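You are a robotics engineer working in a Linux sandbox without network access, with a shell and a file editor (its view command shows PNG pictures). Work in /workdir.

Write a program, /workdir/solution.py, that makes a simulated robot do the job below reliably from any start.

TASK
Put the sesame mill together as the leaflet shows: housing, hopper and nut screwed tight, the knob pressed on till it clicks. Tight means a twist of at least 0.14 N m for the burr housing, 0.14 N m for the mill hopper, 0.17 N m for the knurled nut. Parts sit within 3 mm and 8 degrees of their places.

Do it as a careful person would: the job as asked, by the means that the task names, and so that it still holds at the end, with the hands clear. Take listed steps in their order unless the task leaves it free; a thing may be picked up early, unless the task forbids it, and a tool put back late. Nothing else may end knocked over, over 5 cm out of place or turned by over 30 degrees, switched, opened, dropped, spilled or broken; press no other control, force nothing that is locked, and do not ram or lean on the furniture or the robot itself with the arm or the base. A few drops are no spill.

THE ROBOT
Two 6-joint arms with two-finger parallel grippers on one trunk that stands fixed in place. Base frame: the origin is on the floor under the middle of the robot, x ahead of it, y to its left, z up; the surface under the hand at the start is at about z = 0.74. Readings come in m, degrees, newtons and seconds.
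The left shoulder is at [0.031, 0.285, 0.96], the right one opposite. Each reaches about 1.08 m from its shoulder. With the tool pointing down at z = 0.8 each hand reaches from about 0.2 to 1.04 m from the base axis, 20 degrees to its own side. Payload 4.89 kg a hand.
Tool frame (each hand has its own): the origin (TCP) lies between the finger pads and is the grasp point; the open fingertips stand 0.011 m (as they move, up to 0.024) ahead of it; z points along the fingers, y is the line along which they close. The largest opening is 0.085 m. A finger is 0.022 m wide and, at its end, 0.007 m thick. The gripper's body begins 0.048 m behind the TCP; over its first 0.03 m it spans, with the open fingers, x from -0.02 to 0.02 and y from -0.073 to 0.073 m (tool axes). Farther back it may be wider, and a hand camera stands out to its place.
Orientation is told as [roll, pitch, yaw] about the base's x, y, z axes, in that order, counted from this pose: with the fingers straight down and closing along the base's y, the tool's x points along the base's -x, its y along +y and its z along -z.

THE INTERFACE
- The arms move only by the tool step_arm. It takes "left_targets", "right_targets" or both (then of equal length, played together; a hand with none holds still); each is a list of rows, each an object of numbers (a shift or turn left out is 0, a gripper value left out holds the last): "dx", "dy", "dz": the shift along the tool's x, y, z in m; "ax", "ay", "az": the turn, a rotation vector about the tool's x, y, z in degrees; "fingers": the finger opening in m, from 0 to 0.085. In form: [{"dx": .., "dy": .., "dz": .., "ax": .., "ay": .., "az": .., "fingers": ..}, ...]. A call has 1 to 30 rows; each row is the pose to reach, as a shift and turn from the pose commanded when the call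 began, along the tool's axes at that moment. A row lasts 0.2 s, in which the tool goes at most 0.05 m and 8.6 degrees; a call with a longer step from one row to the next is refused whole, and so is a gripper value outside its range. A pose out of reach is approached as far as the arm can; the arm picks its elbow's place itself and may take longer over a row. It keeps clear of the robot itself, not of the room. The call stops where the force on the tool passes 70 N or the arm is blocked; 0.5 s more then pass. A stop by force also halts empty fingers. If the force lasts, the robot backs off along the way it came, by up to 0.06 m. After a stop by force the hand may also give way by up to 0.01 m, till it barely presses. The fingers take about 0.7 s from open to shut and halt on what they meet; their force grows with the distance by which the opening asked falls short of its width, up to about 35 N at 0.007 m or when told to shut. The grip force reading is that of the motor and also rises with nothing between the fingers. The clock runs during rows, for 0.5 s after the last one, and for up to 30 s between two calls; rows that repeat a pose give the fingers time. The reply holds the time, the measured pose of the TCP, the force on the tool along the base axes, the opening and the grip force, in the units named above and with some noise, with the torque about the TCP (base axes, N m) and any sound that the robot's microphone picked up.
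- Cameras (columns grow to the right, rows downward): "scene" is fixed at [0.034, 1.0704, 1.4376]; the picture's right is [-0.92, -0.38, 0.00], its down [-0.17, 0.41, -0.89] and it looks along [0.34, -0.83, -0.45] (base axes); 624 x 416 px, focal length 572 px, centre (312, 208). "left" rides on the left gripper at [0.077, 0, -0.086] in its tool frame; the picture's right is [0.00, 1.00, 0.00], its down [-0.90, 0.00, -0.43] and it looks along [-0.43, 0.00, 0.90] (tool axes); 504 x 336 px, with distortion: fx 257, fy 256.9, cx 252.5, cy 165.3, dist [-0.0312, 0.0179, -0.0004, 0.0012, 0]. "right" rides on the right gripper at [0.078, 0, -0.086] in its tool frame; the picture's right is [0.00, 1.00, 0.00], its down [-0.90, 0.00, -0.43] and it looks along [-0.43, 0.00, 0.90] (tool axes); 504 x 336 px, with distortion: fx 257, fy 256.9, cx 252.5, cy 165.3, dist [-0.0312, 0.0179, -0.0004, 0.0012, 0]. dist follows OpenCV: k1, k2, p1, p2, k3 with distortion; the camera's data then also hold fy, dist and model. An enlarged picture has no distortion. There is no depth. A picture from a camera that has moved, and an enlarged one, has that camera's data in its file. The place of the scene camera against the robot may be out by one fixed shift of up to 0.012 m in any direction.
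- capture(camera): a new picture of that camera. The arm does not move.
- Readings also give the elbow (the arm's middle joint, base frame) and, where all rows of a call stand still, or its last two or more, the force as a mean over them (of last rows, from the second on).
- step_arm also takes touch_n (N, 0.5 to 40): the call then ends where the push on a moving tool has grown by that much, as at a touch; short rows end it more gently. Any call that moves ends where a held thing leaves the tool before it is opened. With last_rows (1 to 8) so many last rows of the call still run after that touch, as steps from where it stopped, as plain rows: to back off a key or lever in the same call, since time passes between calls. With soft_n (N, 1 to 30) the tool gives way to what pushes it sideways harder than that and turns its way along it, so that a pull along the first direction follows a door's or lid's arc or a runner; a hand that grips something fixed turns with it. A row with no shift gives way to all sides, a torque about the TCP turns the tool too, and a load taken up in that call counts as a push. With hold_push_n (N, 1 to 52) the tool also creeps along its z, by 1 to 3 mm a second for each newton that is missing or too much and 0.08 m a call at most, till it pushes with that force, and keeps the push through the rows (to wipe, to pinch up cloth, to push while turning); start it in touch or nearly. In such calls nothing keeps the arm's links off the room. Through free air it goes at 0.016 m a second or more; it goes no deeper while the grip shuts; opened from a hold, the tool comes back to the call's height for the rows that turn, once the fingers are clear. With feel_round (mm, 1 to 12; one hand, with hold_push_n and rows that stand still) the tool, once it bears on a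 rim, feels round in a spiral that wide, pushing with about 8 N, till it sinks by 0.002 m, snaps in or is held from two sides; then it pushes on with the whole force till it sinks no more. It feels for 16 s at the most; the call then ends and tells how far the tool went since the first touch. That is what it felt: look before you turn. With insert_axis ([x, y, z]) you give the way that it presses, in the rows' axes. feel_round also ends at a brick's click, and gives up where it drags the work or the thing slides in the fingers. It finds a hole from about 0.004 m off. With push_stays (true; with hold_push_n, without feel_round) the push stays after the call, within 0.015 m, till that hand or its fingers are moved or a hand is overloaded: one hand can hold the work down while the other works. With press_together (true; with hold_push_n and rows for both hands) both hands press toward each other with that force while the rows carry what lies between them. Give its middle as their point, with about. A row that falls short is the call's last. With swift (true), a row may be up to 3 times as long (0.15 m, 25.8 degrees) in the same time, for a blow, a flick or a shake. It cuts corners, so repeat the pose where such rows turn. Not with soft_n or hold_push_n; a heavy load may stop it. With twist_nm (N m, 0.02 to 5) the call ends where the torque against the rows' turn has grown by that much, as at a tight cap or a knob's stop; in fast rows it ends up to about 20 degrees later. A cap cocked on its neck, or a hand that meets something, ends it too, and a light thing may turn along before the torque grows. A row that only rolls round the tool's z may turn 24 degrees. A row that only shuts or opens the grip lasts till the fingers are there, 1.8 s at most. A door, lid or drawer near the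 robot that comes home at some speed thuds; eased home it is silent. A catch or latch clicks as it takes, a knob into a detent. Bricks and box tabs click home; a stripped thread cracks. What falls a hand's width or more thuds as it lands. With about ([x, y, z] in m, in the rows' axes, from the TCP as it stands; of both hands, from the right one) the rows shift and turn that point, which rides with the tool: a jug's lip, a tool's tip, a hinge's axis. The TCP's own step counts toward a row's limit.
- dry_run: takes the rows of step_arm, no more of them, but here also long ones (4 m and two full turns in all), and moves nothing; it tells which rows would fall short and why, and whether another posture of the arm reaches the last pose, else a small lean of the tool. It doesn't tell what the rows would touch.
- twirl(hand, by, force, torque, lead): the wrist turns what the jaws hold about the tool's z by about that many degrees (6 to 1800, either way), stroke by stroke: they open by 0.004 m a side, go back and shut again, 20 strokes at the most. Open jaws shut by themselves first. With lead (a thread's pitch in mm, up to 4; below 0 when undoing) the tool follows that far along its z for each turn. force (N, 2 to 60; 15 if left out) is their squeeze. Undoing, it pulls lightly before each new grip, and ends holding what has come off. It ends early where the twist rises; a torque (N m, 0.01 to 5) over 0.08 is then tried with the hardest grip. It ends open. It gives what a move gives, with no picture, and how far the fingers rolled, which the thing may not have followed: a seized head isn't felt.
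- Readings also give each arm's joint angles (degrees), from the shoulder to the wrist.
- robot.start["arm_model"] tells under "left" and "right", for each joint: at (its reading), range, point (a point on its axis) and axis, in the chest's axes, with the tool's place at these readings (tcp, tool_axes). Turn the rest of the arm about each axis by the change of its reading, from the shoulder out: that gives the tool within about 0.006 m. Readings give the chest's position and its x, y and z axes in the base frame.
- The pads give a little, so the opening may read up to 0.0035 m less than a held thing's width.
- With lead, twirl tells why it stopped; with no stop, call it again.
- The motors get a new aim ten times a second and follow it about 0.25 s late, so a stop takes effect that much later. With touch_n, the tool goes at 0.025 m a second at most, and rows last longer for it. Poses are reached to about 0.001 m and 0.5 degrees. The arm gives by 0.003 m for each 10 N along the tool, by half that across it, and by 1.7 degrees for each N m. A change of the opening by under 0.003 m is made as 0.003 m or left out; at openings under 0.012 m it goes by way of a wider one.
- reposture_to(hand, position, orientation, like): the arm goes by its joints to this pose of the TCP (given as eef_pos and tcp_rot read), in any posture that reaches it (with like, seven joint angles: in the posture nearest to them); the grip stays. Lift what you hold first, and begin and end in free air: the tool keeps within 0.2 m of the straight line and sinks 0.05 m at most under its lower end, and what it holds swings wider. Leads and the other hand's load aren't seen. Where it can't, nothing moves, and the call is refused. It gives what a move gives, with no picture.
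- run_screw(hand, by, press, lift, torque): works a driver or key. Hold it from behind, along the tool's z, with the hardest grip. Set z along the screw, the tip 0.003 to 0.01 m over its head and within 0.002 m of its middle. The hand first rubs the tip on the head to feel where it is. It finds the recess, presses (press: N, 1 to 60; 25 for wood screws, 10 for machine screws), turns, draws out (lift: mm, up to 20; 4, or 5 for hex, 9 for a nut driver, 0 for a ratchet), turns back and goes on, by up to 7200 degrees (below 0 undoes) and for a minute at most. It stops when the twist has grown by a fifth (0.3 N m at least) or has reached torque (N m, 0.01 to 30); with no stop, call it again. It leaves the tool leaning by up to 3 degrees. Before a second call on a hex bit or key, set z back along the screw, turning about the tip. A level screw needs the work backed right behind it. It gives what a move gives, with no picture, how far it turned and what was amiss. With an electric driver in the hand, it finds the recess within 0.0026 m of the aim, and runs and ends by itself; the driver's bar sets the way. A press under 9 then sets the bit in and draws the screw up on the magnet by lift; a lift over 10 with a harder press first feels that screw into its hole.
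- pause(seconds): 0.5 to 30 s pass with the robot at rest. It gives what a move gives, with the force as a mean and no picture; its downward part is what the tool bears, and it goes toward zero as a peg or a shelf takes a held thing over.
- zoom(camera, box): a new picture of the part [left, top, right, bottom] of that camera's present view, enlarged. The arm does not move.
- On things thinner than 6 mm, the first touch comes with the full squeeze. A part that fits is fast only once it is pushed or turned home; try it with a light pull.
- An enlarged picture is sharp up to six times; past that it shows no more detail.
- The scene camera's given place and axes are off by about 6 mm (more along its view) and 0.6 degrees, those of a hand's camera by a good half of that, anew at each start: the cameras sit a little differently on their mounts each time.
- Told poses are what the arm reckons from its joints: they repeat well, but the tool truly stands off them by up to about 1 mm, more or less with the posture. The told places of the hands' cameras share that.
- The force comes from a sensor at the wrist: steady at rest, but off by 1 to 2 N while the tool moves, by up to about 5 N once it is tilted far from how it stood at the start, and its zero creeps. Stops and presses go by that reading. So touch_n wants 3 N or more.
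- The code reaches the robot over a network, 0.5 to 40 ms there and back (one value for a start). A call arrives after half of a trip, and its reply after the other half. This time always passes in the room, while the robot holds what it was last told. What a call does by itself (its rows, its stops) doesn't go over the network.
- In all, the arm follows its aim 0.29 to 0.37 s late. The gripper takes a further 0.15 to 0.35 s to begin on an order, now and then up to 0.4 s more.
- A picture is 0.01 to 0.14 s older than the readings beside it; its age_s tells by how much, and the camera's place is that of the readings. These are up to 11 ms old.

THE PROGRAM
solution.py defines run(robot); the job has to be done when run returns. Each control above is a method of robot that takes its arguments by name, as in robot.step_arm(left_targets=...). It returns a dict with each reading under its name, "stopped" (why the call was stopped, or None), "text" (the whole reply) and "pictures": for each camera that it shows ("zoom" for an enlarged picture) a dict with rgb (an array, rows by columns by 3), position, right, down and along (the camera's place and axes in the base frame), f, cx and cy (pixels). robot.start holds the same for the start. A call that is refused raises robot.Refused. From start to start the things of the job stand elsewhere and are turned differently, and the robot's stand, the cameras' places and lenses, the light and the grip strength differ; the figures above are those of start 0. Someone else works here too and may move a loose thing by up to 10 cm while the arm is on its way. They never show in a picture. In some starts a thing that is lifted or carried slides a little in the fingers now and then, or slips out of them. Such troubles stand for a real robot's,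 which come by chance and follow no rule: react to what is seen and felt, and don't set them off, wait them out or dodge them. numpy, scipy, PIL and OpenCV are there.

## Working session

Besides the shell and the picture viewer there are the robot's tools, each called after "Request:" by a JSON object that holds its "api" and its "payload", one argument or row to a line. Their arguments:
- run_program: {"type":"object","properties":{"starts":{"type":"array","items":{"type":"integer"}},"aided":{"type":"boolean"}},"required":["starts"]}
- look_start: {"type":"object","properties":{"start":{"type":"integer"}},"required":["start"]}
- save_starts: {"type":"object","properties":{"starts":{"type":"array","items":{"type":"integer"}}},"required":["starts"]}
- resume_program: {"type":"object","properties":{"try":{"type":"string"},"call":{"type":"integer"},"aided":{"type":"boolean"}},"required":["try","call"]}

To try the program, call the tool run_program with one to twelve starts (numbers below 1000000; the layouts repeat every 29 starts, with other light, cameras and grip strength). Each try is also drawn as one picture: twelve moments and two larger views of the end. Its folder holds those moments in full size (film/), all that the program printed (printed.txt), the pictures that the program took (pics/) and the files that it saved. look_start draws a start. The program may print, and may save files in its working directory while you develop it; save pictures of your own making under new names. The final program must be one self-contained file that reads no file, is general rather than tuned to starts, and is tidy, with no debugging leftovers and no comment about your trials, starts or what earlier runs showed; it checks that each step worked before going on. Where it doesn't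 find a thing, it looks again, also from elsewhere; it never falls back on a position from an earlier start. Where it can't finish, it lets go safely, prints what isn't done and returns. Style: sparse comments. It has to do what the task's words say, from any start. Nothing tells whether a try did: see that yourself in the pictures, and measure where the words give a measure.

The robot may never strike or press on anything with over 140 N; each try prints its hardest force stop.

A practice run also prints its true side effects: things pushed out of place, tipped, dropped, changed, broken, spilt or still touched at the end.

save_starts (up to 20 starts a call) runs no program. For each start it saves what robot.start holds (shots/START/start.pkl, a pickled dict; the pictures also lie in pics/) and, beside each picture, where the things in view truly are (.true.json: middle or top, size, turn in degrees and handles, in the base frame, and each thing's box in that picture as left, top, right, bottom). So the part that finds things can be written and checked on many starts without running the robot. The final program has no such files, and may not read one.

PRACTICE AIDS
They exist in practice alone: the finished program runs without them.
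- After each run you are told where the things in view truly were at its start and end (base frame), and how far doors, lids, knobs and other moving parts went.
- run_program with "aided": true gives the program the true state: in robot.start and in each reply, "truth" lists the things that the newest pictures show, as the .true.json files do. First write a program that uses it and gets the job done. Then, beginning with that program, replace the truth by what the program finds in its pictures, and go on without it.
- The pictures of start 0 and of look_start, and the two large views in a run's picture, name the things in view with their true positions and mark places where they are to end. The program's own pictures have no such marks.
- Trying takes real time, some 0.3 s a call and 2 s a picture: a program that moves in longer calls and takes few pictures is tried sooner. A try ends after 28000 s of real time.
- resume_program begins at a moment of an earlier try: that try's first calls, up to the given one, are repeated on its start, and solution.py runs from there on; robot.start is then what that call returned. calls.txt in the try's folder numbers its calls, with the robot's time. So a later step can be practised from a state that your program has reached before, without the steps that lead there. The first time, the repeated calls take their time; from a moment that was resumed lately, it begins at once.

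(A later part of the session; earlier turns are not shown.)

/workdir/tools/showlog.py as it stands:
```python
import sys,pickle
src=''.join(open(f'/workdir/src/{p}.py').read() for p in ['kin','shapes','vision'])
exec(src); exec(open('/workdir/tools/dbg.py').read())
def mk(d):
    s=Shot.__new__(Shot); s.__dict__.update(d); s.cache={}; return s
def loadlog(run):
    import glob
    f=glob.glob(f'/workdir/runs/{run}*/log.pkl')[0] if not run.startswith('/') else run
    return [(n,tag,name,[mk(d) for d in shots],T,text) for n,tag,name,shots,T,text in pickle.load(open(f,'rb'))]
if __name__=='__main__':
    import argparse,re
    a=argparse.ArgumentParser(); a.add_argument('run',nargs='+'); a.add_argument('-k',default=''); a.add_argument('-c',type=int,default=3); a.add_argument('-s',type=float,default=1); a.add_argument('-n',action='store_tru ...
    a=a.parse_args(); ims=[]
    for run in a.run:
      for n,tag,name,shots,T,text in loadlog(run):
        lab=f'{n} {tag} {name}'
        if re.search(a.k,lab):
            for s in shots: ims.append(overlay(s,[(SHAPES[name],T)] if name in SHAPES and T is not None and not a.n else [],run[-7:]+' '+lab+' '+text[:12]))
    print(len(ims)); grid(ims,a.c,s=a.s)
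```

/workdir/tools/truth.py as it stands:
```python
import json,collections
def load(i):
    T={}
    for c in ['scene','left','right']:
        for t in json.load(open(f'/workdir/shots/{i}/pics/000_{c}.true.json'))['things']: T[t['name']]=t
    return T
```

View /workdir/runs/046_start115/film.png

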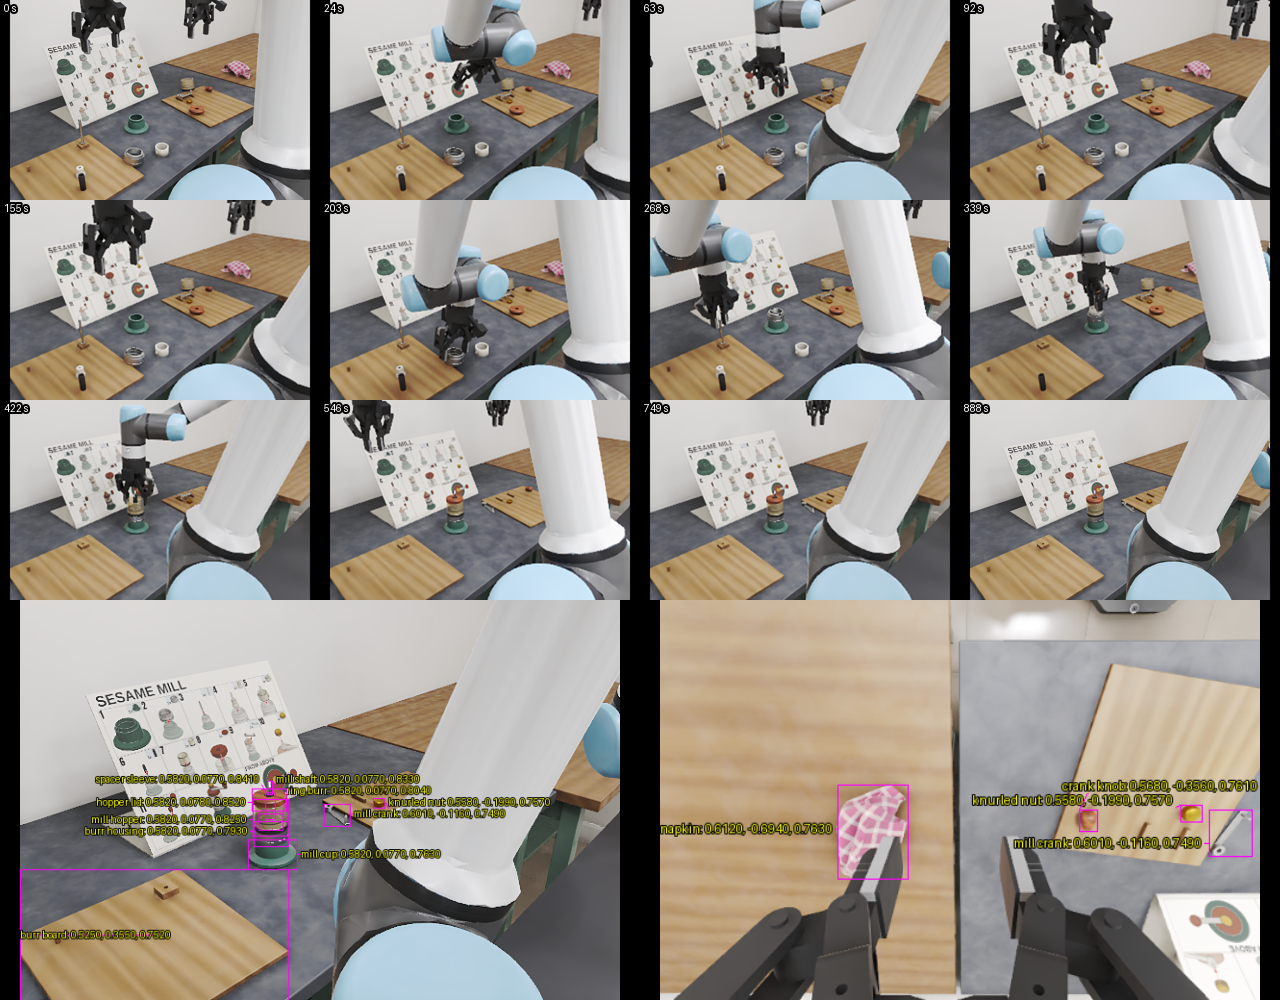

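```bash
cd /workdir; cat src/shapes.py; cat src/scene.py; python tools/showlog.py runs/046_start115 -k 'locate' -c 4 -s 0.6 | tail -5
```

```text
def outline(corners, closed=True, gap=1.0):
    """Points and tangents along a polyline."""
    corners = np.array(corners, float)
    ends = np.roll(corners, -1, 0)
    pieces = []
    for a, b in list(zip(corners, ends))[:None if closed else -1]:
        n = int(np.linalg.norm(b - a) / gap + 0.5) or 1
        pieces.append(np.c_[a + np.outer((np.arange(n) + 0.5) / n, b - a), np.tile(unit(b - a), (n, 1))])
    return np.vstack(pieces)


def loop(r, z, x=0.0, wave=0.0, lobes=0):
    a = np.linspace(0, 2 * np.pi, int(np.clip(4 * r + 12, 6 * lobes, 72)), endpoint=False)
    r = r + wave * np.cos(lobes * a)
    points = np.c_[x + r * np.cos(a), r * np.sin(a), z + 0 * a]
    return np.c_[points, unit(np.roll(points, -1, 0) - np.roll(points, 1, 0))]


def hexagon(flats, z):
    a = np.radians(np.arange(30, 390, 60))
    return outline(np.c_[np.c_[np.cos(a), np.sin(a)] * flats / np.sqrt(3), z + 0 * a], gap=0.7)


def crank_arm(z):
    return outline([(11, -5.9, z), (73, -5.9, z), (73, 5.9, z), (11, 5.9, z)], False, 1.5)


def both_ends(edges):
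    return np.vstack([edges, edges * [-1, -1, 1, -1, -1, 1]])


def filled(polygons):
    """A map of the inside of polygons in fifths of a mm, short of their rim."""
    inside = np.zeros((600, 300), np.uint8)
    for polygon in polygons:
        cv2.fillPoly(inside, [np.int32(np.round(np.array(polygon) * 5)) + [0, 10]], 1)
    return cv2.erode(inside, np.ones((5, 5), np.uint8)) > 0


class Shape:
    """A turned part in mm: its half section (r, z) counter-clockwise, the circles that show, its key edges above and below."""

    def __init__(self, section, rims, keys=(), period=0, under=None, opaque=None, rounded=np.inf, lobed=False):
        self.section = np.array(section) * MM
        self.radius, self.height = self.section.max(0)
        self.middle = UP * self.height / 2
        self.reach = np.hypot(self.radius, self.height / 2)
        self.period, self.lobed = period, lobed
        scale = [MM] * 3 + [1] * 3
        self.rims = np.vstack([loop(r, z) for r, z in rims]) * scale
        self.keys, self.under = (np.vstack([np.empty((0, 6)), *edges]) * scale for edges in (keys, under or keys))
        self.filled = [filled(opaque or [section]), filled([section])]
        flanks = outline(self.section, gap=1.5 * MM)
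        self.flanks = flanks[flanks[:, 3] > 0.2]
        self.skin = np.array([spin(UP, 137.5 * k) @ [r, 0, z] for k, (r, z, _, _) in enumerate(flanks) if r > 0.25 * self.radius])
        self.bends = np.vstack([np.empty((0, 10))] + [
            np.c_[loop(*here) * scale, np.tile(np.r_[np.subtract(here, before), np.subtract(after, here)], (len(loop(*here)), 1))]
            for before, here, after in zip(section, section[1:], section[2:]) if here[1] >= rounded and after[1] > here[1]])

    def side_on(self, eye):
        return int(abs(unit(eye - self.middle)[2]) < 0.55)

    def hides(self, points, eye):
        rays = unit(eye - points)
        nearest = ((self.middle - points) * rays).sum(1, keepdims=True)
        start = np.maximum(nearest - self.reach, 0)
        t = start + np.maximum(nearest + self.reach - start, 0) * np.linspace(0, 1, 40)
        x, y, z = (points[:, None, k] + t * rays[:, None, k] for k in range(3))
        rows = np.clip(z * 5000 + 10.5, 0, 599).astype(int)
        return self.filled[self.side_on(eye)][rows, np.minimum(np.hypot(x, y) * 5000 + 0.5, 299).astype(int)].any(1)

    def edges(self, eye, keyed):
        """Points and tangents of the edges seen from eye, all in the part's frame."""
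        r, z, dr, dz = self.flanks.T
        c = (r + dr / dz * (eye[2] - z)) / max(np.hypot(*eye[:2]), 1e-6)
        r, z, dr, dz, c = np.tile(np.array([r, z, dr, dz, c])[:, abs(c) < 0.97], 2)
        a = np.arctan2(eye[1], eye[0]) + np.arccos(c) * np.repeat([1, -1], len(c) // 2)
        sides = np.c_[r * np.cos(a), r * np.sin(a), z, dr * np.cos(a), dr * np.sin(a), dz]
        ray = eye - self.bends[:, :3]
        out = (ray[:, :2] * unit(self.bends[:, :2])).sum(1, keepdims=True)
        grazed = (out * self.bends[:, 7::2] - ray[:, 2:] * self.bends[:, 6::2]).prod(1) < 0
        keys = self.keys if eye[2] > self.middle[2] else self.under
        plain = [self.rims, sides, self.bends[grazed, :6]]
        found = np.vstack(plain if not keyed or self.lobed and self.side_on(eye) else [keys] if self.lobed else plain + [keys])
        return found[~self.hides(found[:, :3], eye)]


PIN = 66.3 * MM
SHAPES = {
    'cup': Shape(
        [(0, 0), (42.8, 0), (42.4, 6.5), (30.5, 14), (29, 38), (25.3, 38), (25.3, 45.2), (24.4, 46), (21, 46), (21, 8), (0, 8)],
        [(42.9, 0.5), (42.4, 6.5), (30.5, 14), (29, 38), (25.3, 45.2), (24.4, 46), (20.98, 46)]),
    'housing': Shape(
        [(25.7, 0), (29.2, 0), (28.8, 22), (25.3, 22), (25.3, 29.2), (24.4, 30), (21, 30), (21, 14.2), (16.5, 14.2),
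         (16.5, 8), (25.7, 8)],
        [(29.2, 0), (29, 8), (28.8, 22), (25.3, 29.2), (24.4, 30), (21, 30), (16.5, 14.2), (16.5, 8), (7, 12.2),
         (4.2, 12.2), (25.7, 0)],
        [both_ends(outline([(21, s * 4.5, 30), (24.6, s * 4.5, 30)], False, 0.25)) for s in (-1, 1)]
        + [edges[abs(edges[:, 1]) > 5] for edges in (loop(24.4, 30), loop(25.3, 29.2))]
        + [outline(np.array([(7.5, s * 1.8, 12), (16, s * 1.8, 12)]) @ spin(UP, -a), False, 0.5)
           for s in (-1, 1) for a in (90, 210, 330)], 360),
    'shaft': Shape(
        [(0, 0), (2, 0), (3, 1), (3, 11), (7, 11), (7, 13.7), (3.8, 13.7), (3.8, 93.5), (2.9, 96.5), (2.9, 106), (2, 107.5),
         (0, 107.5)],
        [(1.7, 0.2), (7, 11.9), (7, 13.5), (2, 107.5), (2.9, 106)], [hexagon(7, 93.5)], 60),
    'tip': Shape(
        [(0, 88), (3.5, 88), (3.5, 93.5), (2.9, 96.5), (2.9, 106), (2, 107.5), (0, 107.5)],
        [(2, 107.5), (2.9, 106)], [hexagon(7, 93.5)], 60),
    'cone': Shape(
        [(4, 0), (12.2, 0), (12.6, 0.5), (12.6, 5.5), (9.4, 13), (9.1, 13.1), (9.1, 25.3), (8, 26.3), (4, 26.3)],
        [(12.4, 0.2), (8.8, 26), (4.05, 26.3), (4.05, 0)],
        [hexagon(7.7, 26.3), loop(9, 25.3, wave=-0.5, lobes=6), loop(9.3, 12.9, wave=-0.5, lobes=6),
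         loop(12.4, 1.5, wave=0.45, lobes=12)], 60,
        [hexagon(7.7, 0), loop(9, 25.3, wave=-0.5, lobes=6), loop(12.4, 0.4, wave=0.45, lobes=12)],
        [[(4, 0), (12, 0), (12, 1.5), (8.9, 12.9), (8.7, 25.3), (8, 26.3), (4, 26.3)]], lobed=True),
    'ring': Shape(
        [(14.4, 0), (19.4, 0), (20.4, 1), (20.4, 24), (17, 24), (13.2, 3)],
        [(20.4, 1), (20.2, 23.9), (16.95, 24), (13.2, 3), (14.4, 0)],
        [both_ends(outline([(20.3, -3, z), (24.3, -3, z), (24.3, 3, z), (20.3, 3, z)], False, 0.6)) for z in (9, 15)], 180),
    'sleeve': Shape(
        [(4.4, 0), (6.9, 0), (7.45, 0.8), (7.45, 44.2), (7, 45), (4.4, 45)], [(7.4, 0.8), (7.15, 44.9), (4.9, 45), (4.9, 0)]),
    'hopper': Shape(
        [(25.7, 0), (29.2, 0), (29, 49.4), (28.2, 50), (25.7, 50)],
        [(29.2, 0), (29.2, 7), (29, 49.5), (25.7, 50), (25.7, 19.2), (25.7, 16.4), (18, 19.2), (18, 16.4), (25.7, 0)],
        opaque=[[(25.7, 0), (29.2, 0), (29.2, 7), (25.7, 7)], [(18, 16.4), (25.7, 16.4), (25.7, 19.2), (18, 19.2)]]),
    'lid': Shape(
        [(8, 0), (24, 0), (25.2, 1.2), (25.2, 7), (29, 7), (29, 15.4), (27.5, 17), (8, 17)],
        [(24, 0), (29, 7), (29, 15.4), (27.5, 17), (8, 17), (8, 0)]),
    'crank': Shape(
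        [(4, 0), (9.5, 0), (9.5, 12.3), (4, 12.3)], [(9.5, 0), (9.5, 12.3), (4.05, 12.3), (4.05, 0)],
        [hexagon(7.7, 12.3), loop(2.1, 18, PIN / MM), crank_arm(4)], 360, [hexagon(7.7, 0), crank_arm(0)]),
    'nut': Shape(
        [(3, 0), (6.9, 0), (12.1, 3.4), (12.1, 13.1), (10.9, 15.1), (4.8, 17), (0, 17), (0, 13), (3, 13)],
        [(12.1, 3.4), (12.1, 13.1), (10.9, 15.1), (6.9, 0), (3.5, 0)]),
    'knob': Shape(
        [(3.2, 0), (7.8, 0), (11.1, 12), (11.8, 16), (12, 24), (9, 28.3), (5, 29.5), (0, 30), (0, 15), (3.2, 15)],
        [(7.8, 0), (4, 0)], rounded=5),
}


def tip(opening):
    """How far the fingertips stand ahead of the TCP."""
    return np.interp(opening, [0, 0.012, 0.024, 0.04, 0.058, 0.07, 0.085], [24, 24.2, 23.7, 22.3, 19.3, 15.9, 10.7]) * MM


def finger_boxes(opening):
    """Low and high corners of pads and knuckles in the tool's frame."""
    y, z = opening / 2, tip(opening)
    boxes = np.array([[(-0.011, y, z - 0.038), (0.011, y + 0.007, z)],
                      [(-0.008, y, z - 0.038), (0.008, y + 0.014, z - 0.009)],
                      [(-0.019, y + 0.001, -0.06), (0.019, y + 0.018, z - 0.038)],
                      [(-0.014, y, -0.08), (0.014, 0.058 + 0.35 * y, z - 0.046)]])
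    return np.vstack([boxes, np.sort(boxes * [1, -1, 1], 1)])


# half sizes of the table; half sizes and height of a board
TABLE = 0.35, 0.585
BOARD = 0.14, 0.13, 0.009


class Solid:
    """A box, or with two half sizes a cylinder, round the origin of T."""

    def __init__(self, T, *half):
        self.back, self.half = inv(T), np.array(half)

    def distance(self, points):
        q = apply(self.back, points)
        if len(self.half) == 2:
            q = np.c_[np.hypot(q[:, 0], q[:, 1]), q[:, 2]]
        q = abs(q) - self.half


def solids_of(name, T):
    shape = SHAPES[name]
    if name == 'cup':
        return [Solid(T @ pose((0, 0, 0.006)), 0.043, 0.006), Solid(T @ pose(shape.middle), 0.03, 0.023)]
    if name == 'shaft':
        return [Solid(T @ pose(shape.middle), 0.004, shape.height / 2), Solid(T @ pose((0, 0, 0.012)), 0.007, 0.002)]
    found = [Solid(T @ pose(shape.middle), shape.radius, shape.height / 2)]
    if name == 'ring':
        found.append(Solid(T @ pose(shape.middle), 0.0243, 0.003, 0.003))
    if name == 'crank':
        found += [Solid(T @ pose((0.04, 0, 0.002)), 0.034, 0.006, 0.002), Solid(T @ pose((PIN, 0, 0.01)), 0.003, 0.008)]
    return found


def hull(opening):
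    """Balls (x, y, z, r) that fill out the gripper and its camera, in the tool's frame."""
    balls = []
    for low, high in [*finger_boxes(opening), [(-0.02, -0.04, -0.08), (0.02, 0.04, -0.048)]]:
        ticks = [np.linspace(a, b, int((b - a) / 0.009) + 2) for a, b in zip(low, high)]
        balls.append(np.stack(np.meshgrid(*ticks, [0]), -1).reshape(-1, 4))
    body = [(0, 0, z, 0.04) for z in np.arange(-0.11, -0.24, -0.025)]
    return np.vstack(balls + body + [(0.08, 0, -0.096, 0.024), (0.055, 0, -0.115, 0.018)])


def points_of(name, T):
    """Points all over a part at pose T."""
    shape = SHAPES[name]
    axis = np.outer(np.linspace(0, 2, 12), shape.middle)
    return apply(T, np.vstack([shape.rims[::4, :3], shape.keys[::4, :3], shape.skin, axis]))


class Scene:
    """Where things are, and how to move among them."""

    def __init__(self, robot):
        self.hands = self.left, self.right = Hand(robot, 'left'), Hand(robot, 'right')
        self.table = 0.74
        self.parts = {}
        self.boards = []
        # till the table has been charted, anything as tall as the shaft may stand anywhere
        self.fixtures = [self.blanket(0.11)]

    def blanket(self, height):
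        return Solid(pose((0, 0, self.table + height - 1)), 3, 3, 1)

    def floors(self):
        return [self.blanket(0)] + [Solid(pose((x, y, self.table), spin(UP, yaw)), *BOARD) for x, y, yaw in self.boards]

    def things(self, without=None):
        return self.fixtures + [solid for name, T in self.parts.items() if name != without for solid in solids_of(name, T)]

    def levels(self, point, margin=0.0):
        """The heights of table and boards within margin of a point."""
        gap = min((np.max(abs(apply(board.back, point)[:2]) - BOARD[:2]) for board in self.floors()[1:]), default=1)
        return [self.table] * bool(gap >= -margin) + [self.table + BOARD[2]] * bool(gap < margin)

    def body(self, hand, opening=None):
        balls = hull(hand.opening if opening is None else opening)
        if hand.part:
            balls = np.vstack([balls, np.insert(points_of(hand.part, hand.held), 3, 0.002, 1)])
        return balls

    def room(self, hand, poses, balls, solids):
        """The least gap between the arm and the solids over these poses; below 0 where one is out of reach."""
        if min(hand.links.slack(T) for T in poses) < 2:
            return -1.0
        points, radii = [], []
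        for T in poses:
            elbow, *wrist = hand.links.solve(T)[1]
            points += [apply(T, balls[:, :3]), wrist, np.linspace(elbow, wrist[0], 6)]
            radii += [balls[:, 3], [0.085, 0.07, 0.06], [0.06] * 6]
        points, radii = np.vstack(points), np.concatenate(radii)
        return min((solid.distance(points) - radii).min() for solid in solids)

    def clear(self, hand, T):
        return self.room(hand, [T], self.body(hand), self.things() + [self.blanket(0.03)]) > 0.015

    def route(self, hand, A, B, opening=None):
        """The lowest clear way from A to B: up, across and down."""
        balls, solids = self.body(hand, opening), self.things() + [self.blanket(0.022 if hand.part else 0.047)]
        for height in np.arange(min(A[2, 3], B[2, 3]), self.table + 0.5, 0.015):
            a, b = hand.links.raised(A, height), hand.links.raised(B, height)
            if self.room(hand, [a, b], balls, solids) > 0.014:
                way = [hand.links.raised(T, height) for T in hand.links.arc(a, b)]
                if self.room(hand, way, balls, solids) > 0.014:
                    return [a] * 3 * (a is not A) + way + [b, B] * (b is not B)
        raise Failure(f'the {hand.name} arm finds no clear way')

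    def travel(self, hand, B, opening=None):
        if opening is None and np.allclose(hand.aim, B, atol=0.001):
            return
        stopped = hand.follow(self.route(hand, hand.aim, B, opening), opening, rest=2)
        if stopped or np.linalg.norm(hand.now[:3, 3] - B[:3, 3]) > 0.015:
            raise Failure(f'the {hand.name} arm did not arrive ({stopped or "out of reach"})')

    def park(self, hand):
        self.travel(hand, pose((0.42, hand.side * 0.55, self.table + 0.33), DOWN))

    def other(self, hand):
        return self.right if hand is self.left else self.leftTraceback (most recent call last):
  File "/workdir/tools/showlog.py", line 15, in <module>
    for n,tag,name,shots,T,text in loadlog(run):
                                   ~~~~~~~^^^^^
  File "/workdir/tools/showlog.py", line 8, in loadlog
    f=glob.glob(f'/workdir/runs/{run}*/log.pkl')[0] if not run.startswith('/') else run
      ~~~~~~~~~~~~~~~~~~~~~~~~~~~~~~~~~~~~~~~~~~^^^
IndexError: list index out of range
```

```bash
cd /workdir; cat tools/geo.py; cat exp/f1.py; ls exp tools; cat tools/build.py; python tools/showlog.py 046_start115 -k 'locate' -c 4 -s 0.6 | tail -3
```

```text
"""geometric dry run with true places and stubbed vision: finds reach and route failures"""
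import sys, time
args=sys.argv[1:]; sys.argv=['x']
exec(open('/workdir/tools/mock.py').read().split("if __name__")[0])
import io, contextlib
class M2(Mock):
    def step_arm(s,**k):
        job=s.job; h=next(h for h in job.hands if h.name+'_targets' in k); A=s.T[h.name]; y0=yaw_of(A@pose(axes=DOWN))
        for r in k[h.name+'_targets']:
            B=A@pose([r.get(x,0) for x in('dx','dy','dz')],spin([r.get(x,0) for x in('ax','ay','az')],1))
            sl=h.links.slack(B)
            if sl<s.low[0]: s.low=(sl,s.step,h.name,ptxt(B@pose(axes=DOWN)),sys._getframe(2).f_code.co_name,sys._getframe(3).f_code.co_name)
            if job.boards and sl>=2:
                g=job.room(h,[B],job.body(h),job.fixtures[:2])
                if g<s.gap[0]: s.gap=(g,s.step)
        o=Mock.step_arm(s,**{a:b for a,b in k.items() if a!='twist_nm'})
        r=k[h.name+'_targets'][-1]
        if 'fingers' in r:
            s.w[h.name]=r['fingers'] if r['fingers']>0 else width_of(s.want)
        if 'touch_n' in k and h.part and h.part!='cup':
            place=job.place_of(h.part); L=s.T[h.name]@h.held
            stop=place[2]+(THREADS[h.part][1]*MM if h.part in THREADS else 0)
            if np.linalg.norm(L[:2,3]-place[:2])<0.005 and L[2,3]<stop:
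                s.T[h.name]=shifted(s.T[h.name],UP*(stop-L[2,3])); s.turn=0
                o=s.reply(); o['stopped']='as much as was asked'; return o
        o=s.reply()
        if 'touch_n' in k and s.step=='knob' and not h.part: o['stopped']='as much as was asked' if s.w[h.name]<0.02 else None
        if 'hold_push_n' in k and s.step=='knob': o['text']='heard: snap'
        if h.part in THREADS and h.part in job.mill:
            if 'twist_nm' in k:
                s.turn+=(y0-yaw_of(s.T[h.name]@pose(axes=DOWN))+30)%360-30
                if s.turn>(2400 if h.part=='nut' else 530):
                    o['stopped']='amount asked'
                    if h.part!='nut': h.held=h.held@pose((0,0,-0.004))
            if s.turn>(2400 if h.part=='nut' else 530): o[h.name+'_torque']=[0,0,0.25]
        return o
for i in (map(int,args) if args else range(29)):
    m=M2(i); job=Job(m); m.job=job; m.low=(99,); m.gap=(9,); m.turn=0; m.step='prep'; t=time.time()
    G['TRUTH']=[load(i)]; G['snapshot']=lambda *a:None
    m.start['truth']=list(load(i).values())
    try: true_survey(job)
    except KeyError:
        job.fixtures=[Solid(pose((1.087,0.095,0.873),spin([0,1,0],36))@pose((0.1,0,0)),0.1,0.21,0.165),Solid(pose((2.277,0,1)),1,3,3)]
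    if os.environ.get('FALL'):
        rng=np.random.default_rng(i)
        for name in STANDS:
            job.fixtures.append(Solid(job.parts[name]@pose(STANDS[name][0]),*STANDS[name][1])); job.origins[name]=job.parts[name]
        fit0=job.fit_part
        def fit_part(name):
            if name in FALLEN:
                job.upset.add(name)
                tilt=FALLEN[name][(i+ORDER.index(name))%len(FALLEN[name])]
                for _ in range(100):
                    mid=middle_of(name,job.parts[name])+np.r_[rng.normal(0,0.035,2),0]
                    if len(job.levels(mid,SHAPES[name].radius))>1: continue
                    P=job.guesses(name,mid,(tilt,),abs(tilt)>60); P=P[rng.integers(len(P))]@pose(axes=spin(UP,rng.uniform(0,360)*(name!="crank")))
                    if min(s.distance(points_of(name,P)).min() for s in job.things(name))>0.005 and mid[0]>job.boards[0][0]-0.15: break
                job.parts[name]=P; print('fallen',name,ptxt(P))
            fit0(name)
        job.fit_part=fit_part
    def locate(hand,name):
        if name=='sleeve' and tilt_of(job.parts[name])>140: job.parts[name]=job.parts[name]@pose(UP*0.045,DOWN)
        middle=middle_of(name,job.parts[name]); top=middle+UP*SHAPES[name].height/2*abs(job.parts[name][2,2])
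        job.travel(hand,job.view_from_above(hand,top,0.165)); job.travel(hand,job.view_from_above(hand,middle,0.19+(0.054 if name=='shaft' else 0),-3)); m.want=name
    job.locate=locate; job.measure_mill=lambda h:True; job.measure_shaft=job.measure_crank=job.inspect=lambda h:True; job.look_at_seat=lambda h,n:(1,job.seat(n))
    out=io.StringIO()
    try:
        with contextlib.redirect_stdout(out):
            job.draw_near()
            for name in ORDER:
                m.step=name; job.fit_part(name)
            for h in job.hands: job.park(h)
        res='ok'
    except Failure as e: res='FAIL %s %s'%(m.step,e)
    L=out.getvalue().split('\n')
    if os.environ.get('V'): print('\n'.join(l for l in L if re.search(os.environ['V'],l)))
    print(i,res,'rows',m.rows,'calls',m.n,'slack',np.round(m.low[0]),m.low[1:],'leaflet %.0f'%(m.gap[0]*1000),m.gap[1:],[l.split()[2]+l.split()[5] for l in L if 'gripped' in l and 'merit' in l and float(l.split()[5])<12],[l for l in L if 'Again' in l][:2],'%.0fs'%(time.time()-t),flush=True)
def main(robot):
    job = Job(robot)
    job.prepare()
    snapshot(job, 'pre_housing')
    print('missing', [n for n in ORDER if n not in job.parts])
exp:
a1.py
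common.py
d1.py
e1.py
e10.py
e11.py
e12.py
e13.py
e2.py
e3.py
e4.py
e5.py
e6.py
e7.py
e8.py
e9.py
f1.py
f2.py
n1.py
n2.py
r1.py
r2.py
u1.py
u2.py

tools:
base.py
build.py
chart.py
dbg.py
ed.py
found.py
geo.py
held.py
leads.py
mock.py
mont.py
relocate.py
showlog.py
sv.py
truth.py
import sys, pickle, zlib, base64, re, argparse
a=argparse.ArgumentParser(); a.add_argument('--exp'); a.add_argument('--state'); a.add_argument('--final',action='store_true'); a.add_argument('--out',default='/workdir/solution.py')
a=a.parse_args()
import os
parts=[p for p in ['kin','shapes','vision','hand','survey','scene','search','job'] if os.path.exists(f'/workdir/src/{p}.py')]
s=''.join(open(f'/workdir/src/{p}.py').read() for p in parts)
enc=lambda o: repr(base64.b64encode(zlib.compress(pickle.dumps(o))).decode())
if a.final:
    s=''.join(l for l in s.splitlines(True) if not l.rstrip().endswith('# DEV'))
else:
    s=s.replace('def run(robot):','def main(robot):')
    s+=open('/workdir/src/dev.py').read()
    exec(open('/workdir/tools/truth.py').read())
    st=pickle.load(open('/workdir/shots/0/start.pkl','rb'))
    pics={h:dict(st['pictures'][h],rgb=st['pictures'][h]['rgb']*0) for h in('left','right')}
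    s+='\nMODEL = '+enc({'arm_model':st['arm_model'],'pictures':pics,'chest position':st['chest position']})+'\n'
    if a.exp:
        s+='TRUTH = pickle.loads(zlib.decompress(base64.b64decode(%s)))\n'%enc([load(i) for i in range(29)])
    s+='STATE = '+(enc(pickle.load(open(a.state,'rb'))) if a.state else 'None')+'\n'
    if a.exp: s+='\n\n'+open(a.exp).read()
open(a.out,'w').write(s)
compile(s,'solution.py','exec')
30
```

View /tmp/m.png

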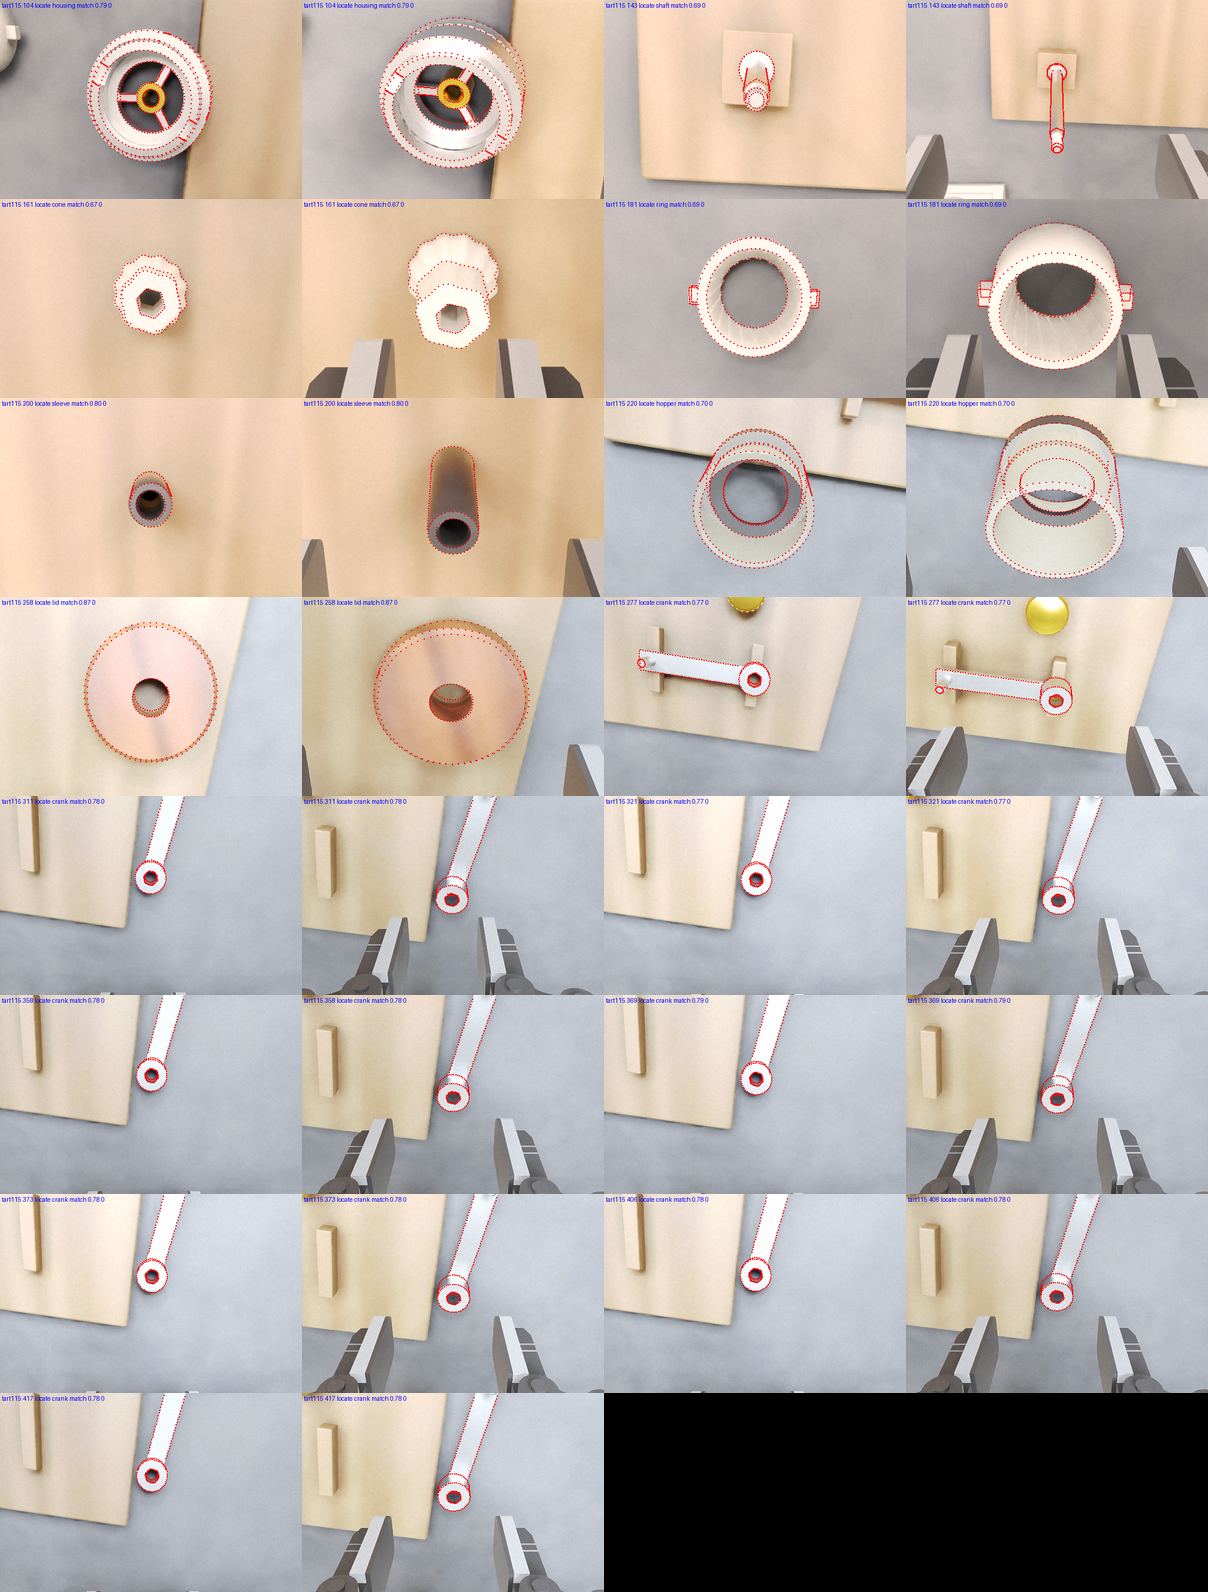

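```bash
cd /workdir; cat tools/mock.py | head -60; nproc; grep -h "slipped out\|SLID" runs/0{32,34,37,39,43,46}*/printed.txt | cut -c1-30 | sed 's/\[[0-9]*\] //' | awk '{print $1,$2,$3}' | sed 's/(.*//' | sort | uniq -c; cat runs/046_start109/trace.txt | sed -n '/pre_crank/,/pre_nut/p' | cut -c1-200
```

```text
"""kinematic mock with a crude renderer: catches crashes before real runs"""
import sys, pickle, os, numpy as np
G={}
exec(compile(open(os.environ.get('SOL','/workdir/solution.py')).read(),'solution.py','exec'),G)
G['print']=G['_print']
globals().update({k:v for k,v in G.items() if not k.startswith('__')})
exec(open('/workdir/tools/truth.py').read())
G['likeness']=lambda *a:1.0
class Mock:
    class Refused(Exception): pass
    def __init__(s,i):
        s.start=pickle.load(open(f'/workdir/shots/{i}/start.pkl','rb')); s.truth=load(i); s.start['truth']=list(s.truth.values())
        s.T={h:pose(s.start[h+'_eef_pos'],Rotation.from_euler('xyz',s.start[h+'_tcp_rot'],degrees=True).as_matrix()@DOWN) for h in('left','right')}
        s.m={h:inv(s.T[h])@pose(s.start['pictures'][h]['position'],camera_axes(s.start['pictures'][h])) for h in s.T}
        s.w={h:0.085 for h in s.T}; s.n=0; s.rows=0; s.pics=0
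        s.parts={}
        for k,n in NAMES.items():
            if n in s.truth:
                t=s.truth[n]; R=spin(UP,t['yaw']) if t['tilt']<45 else posture(t['tilt'],t['yaw'])
                s.parts[k]=pose(t['centre'],R)@pose(-SHAPES[k].middle-([0.032,0,0.003] if k=='crank' else np.zeros(3)))
        s.held={}
    def reply(s):
        o=dict(stopped=None,text='',pictures={},t=0)
        for h,T in s.T.items():
            o.update({h+'_eef_pos':T[:3,3].tolist(),h+'_tcp_rot':Rotation.from_matrix(T[:3,:3]@DOWN).as_euler('xyz',degrees=True).tolist(),h+'_wrist_force':[0,0,0],h+'_torque':[0,0,0],h+'_gripper_width':s.w[h],h+'_finger_force':0,h+'_mean force':[0,0,0]})
        return o
    def step_arm(s,**k):
        s.n+=1
        for h in s.T:
            rows=k.get(h+'_targets')
            if not rows: continue
            assert len(rows)<=30; s.rows+=len(rows)
            A=s.T[h]; P=A
            for r in rows:
                B=A@pose([r.get(x,0) for x in('dx','dy','dz')],spin([r.get(x,0) for x in('ax','ay','az')],1))
                t=turn_of(P[:3,:3].T@B[:3,:3])
                assert np.linalg.norm(B[:3,3]-P[:3,3])<=0.05 and np.linalg.norm(t)<=(24 if np.hypot(*t[:2])<1e-2 else 8.6),(r,t)
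                P=B
                if 'fingers' in r:
                    s.w[h]=r['fingers']
                    near=[n for n,T in s.parts.items() if n in GRIPS and np.linalg.norm(apply(inv(B),apply(T,UP*GRIPS[n][1]*MM))-[0,0,0.02])<0.015 and s.w[h]<GRIPS[n][0]*MM]
                    if h in s.held and s.w[h]>GRIPS[s.held[h][0]][0]*MM: del s.held[h]
                    elif h not in s.held and near: s.held[h]=(near[-1],inv(B)@s.parts[near[-1]])
                    if h in s.held: s.w[h]=GRIPS[s.held[h][0]][0]*MM
                if h in s.held: s.parts[s.held[h][0]]=B@s.held[h][1]
            s.T[h]=P
        o=s.reply()
        if 'twist_nm' in k:
            s.tw=getattr(s,'tw',0)+1
            if s.tw%3==0: o['stopped']='the torque grew by the amount asked'
        return o
    def pause(s,**k): return s.reply()
    def twirl(s,**k): return s.reply()
    def pic(s,h,f,c):
        s.pics+=1
        C=s.T[h]@s.m[h]; p=dict(position=C[:3,3],right=C[:3,0],down=C[:3,1],along=C[:3,2],f=f,cx=c[0],cy=c[1],rgb=np.zeros((332,504,3),np.uint8))
        sh=Shot(p,C,s.T[h],s.w[h]); im=np.full((332,504,3),60,np.uint8)
        a=np.linspace(0,2*np.pi,73); quads=[]
        for j,(n,T) in enumerate(s.parts.items()):
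            u=sh.project(apply(T,SHAPES[n].middle))
2
      5 Again: the crank
      3 Again: the housing
      1 Again: the knob
      2 Again: the lid
      2 Again: the nut
      5 Again: the ring
      1 Again: the sleeve
      4 held cone 
      3 held crank 
      5 held hopper 
      3 held housing 
     13 held knob 
      1 held lid 
      4 held nut 
      2 held ring 
      5 held shaft 
      9 held sleeve 
[377] snapshot pre_crank t=720
[381] locate crank (626.3 -250.9 759.0 t0.0>-174 y-88.8) match 0.81 0.78 free (626.4 -250.9 759.0 t0.7>-175 y-88.9)
[386] gripped crank 0.0189 merit 14.3 (626.0 -251.3 786.1 t0.3>-107 y-88.7)
[388] STOP 0.0269 0.0 stopped in row 10 (right hand): the held thing left the tool; the commanded pose is now the measured one
[388] SOUND heard: thud
Again: the crank slipped out.
[410] glance crank (658.6 -328.6 750.3 t0.7>-45 y-163.2) crank 0.78 @0.6590,-0.3295,0.7551
[415] locate crank (657.4 -328.7 749.7 t0.0>142 y-163.2) match 0.82 0.74 free (657.5 -328.8 749.6 t1.1>146 y-163.2)
stand up 9.347703670771303 (668.8 -325.2 778.9 t30.0>17 y-163.2) (657.4 -358.7 749.2 t0.0>-14 y-150.0) (667.7 -352.7 778.4 t30.0>30 y-150.0)
[420] gripped crank 0.0189 merit 10.4 (669.0 -325.0 778.8 t29.8>17 y-163.2)
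[423] held crank (657.3 -358.8 767.3 t0.3>156 y-149.9) SLID match 0.80 (-3.9 0.2 -31.3 t29.8>-0 y0.1) -> (-4.7 0.2 -32.8 t29.8>0 y0.3) kept 0.23
[431] locate crank (657.1 -358.5 748.9 t0.0>130 y-150.1) match 0.81 0.75 free (657.1 -358.5 748.9 t0.5>127 y-150.1)
[437] gripped crank 0.0189 merit 16.6 (657.2 -357.9 775.8 t0.2>120 y-150.2)
[441] mill lid (601.0 -35.7 843.9 t0.0>75 y179.6) match 0.74
[442] shaft tip (600.9 -36.3 779.4 t0.0>84 y-29.3) match 0.54
[443] held crank (595.2 22.4 904.5 t0.7>-83 y95.6) kept match 0.76 (0.4 0.3 -26.8 t0.2>90 y0.1) -> (0.5 0.1 -27.3 t0.8>165 y0.3) kept 0.75
[445] lowered crank left -0.5 palm -50.5 True [ 0.1 -0.1  0.8] [ 0.1 -0.2]
[448] snapshot pre_nut t=893
```

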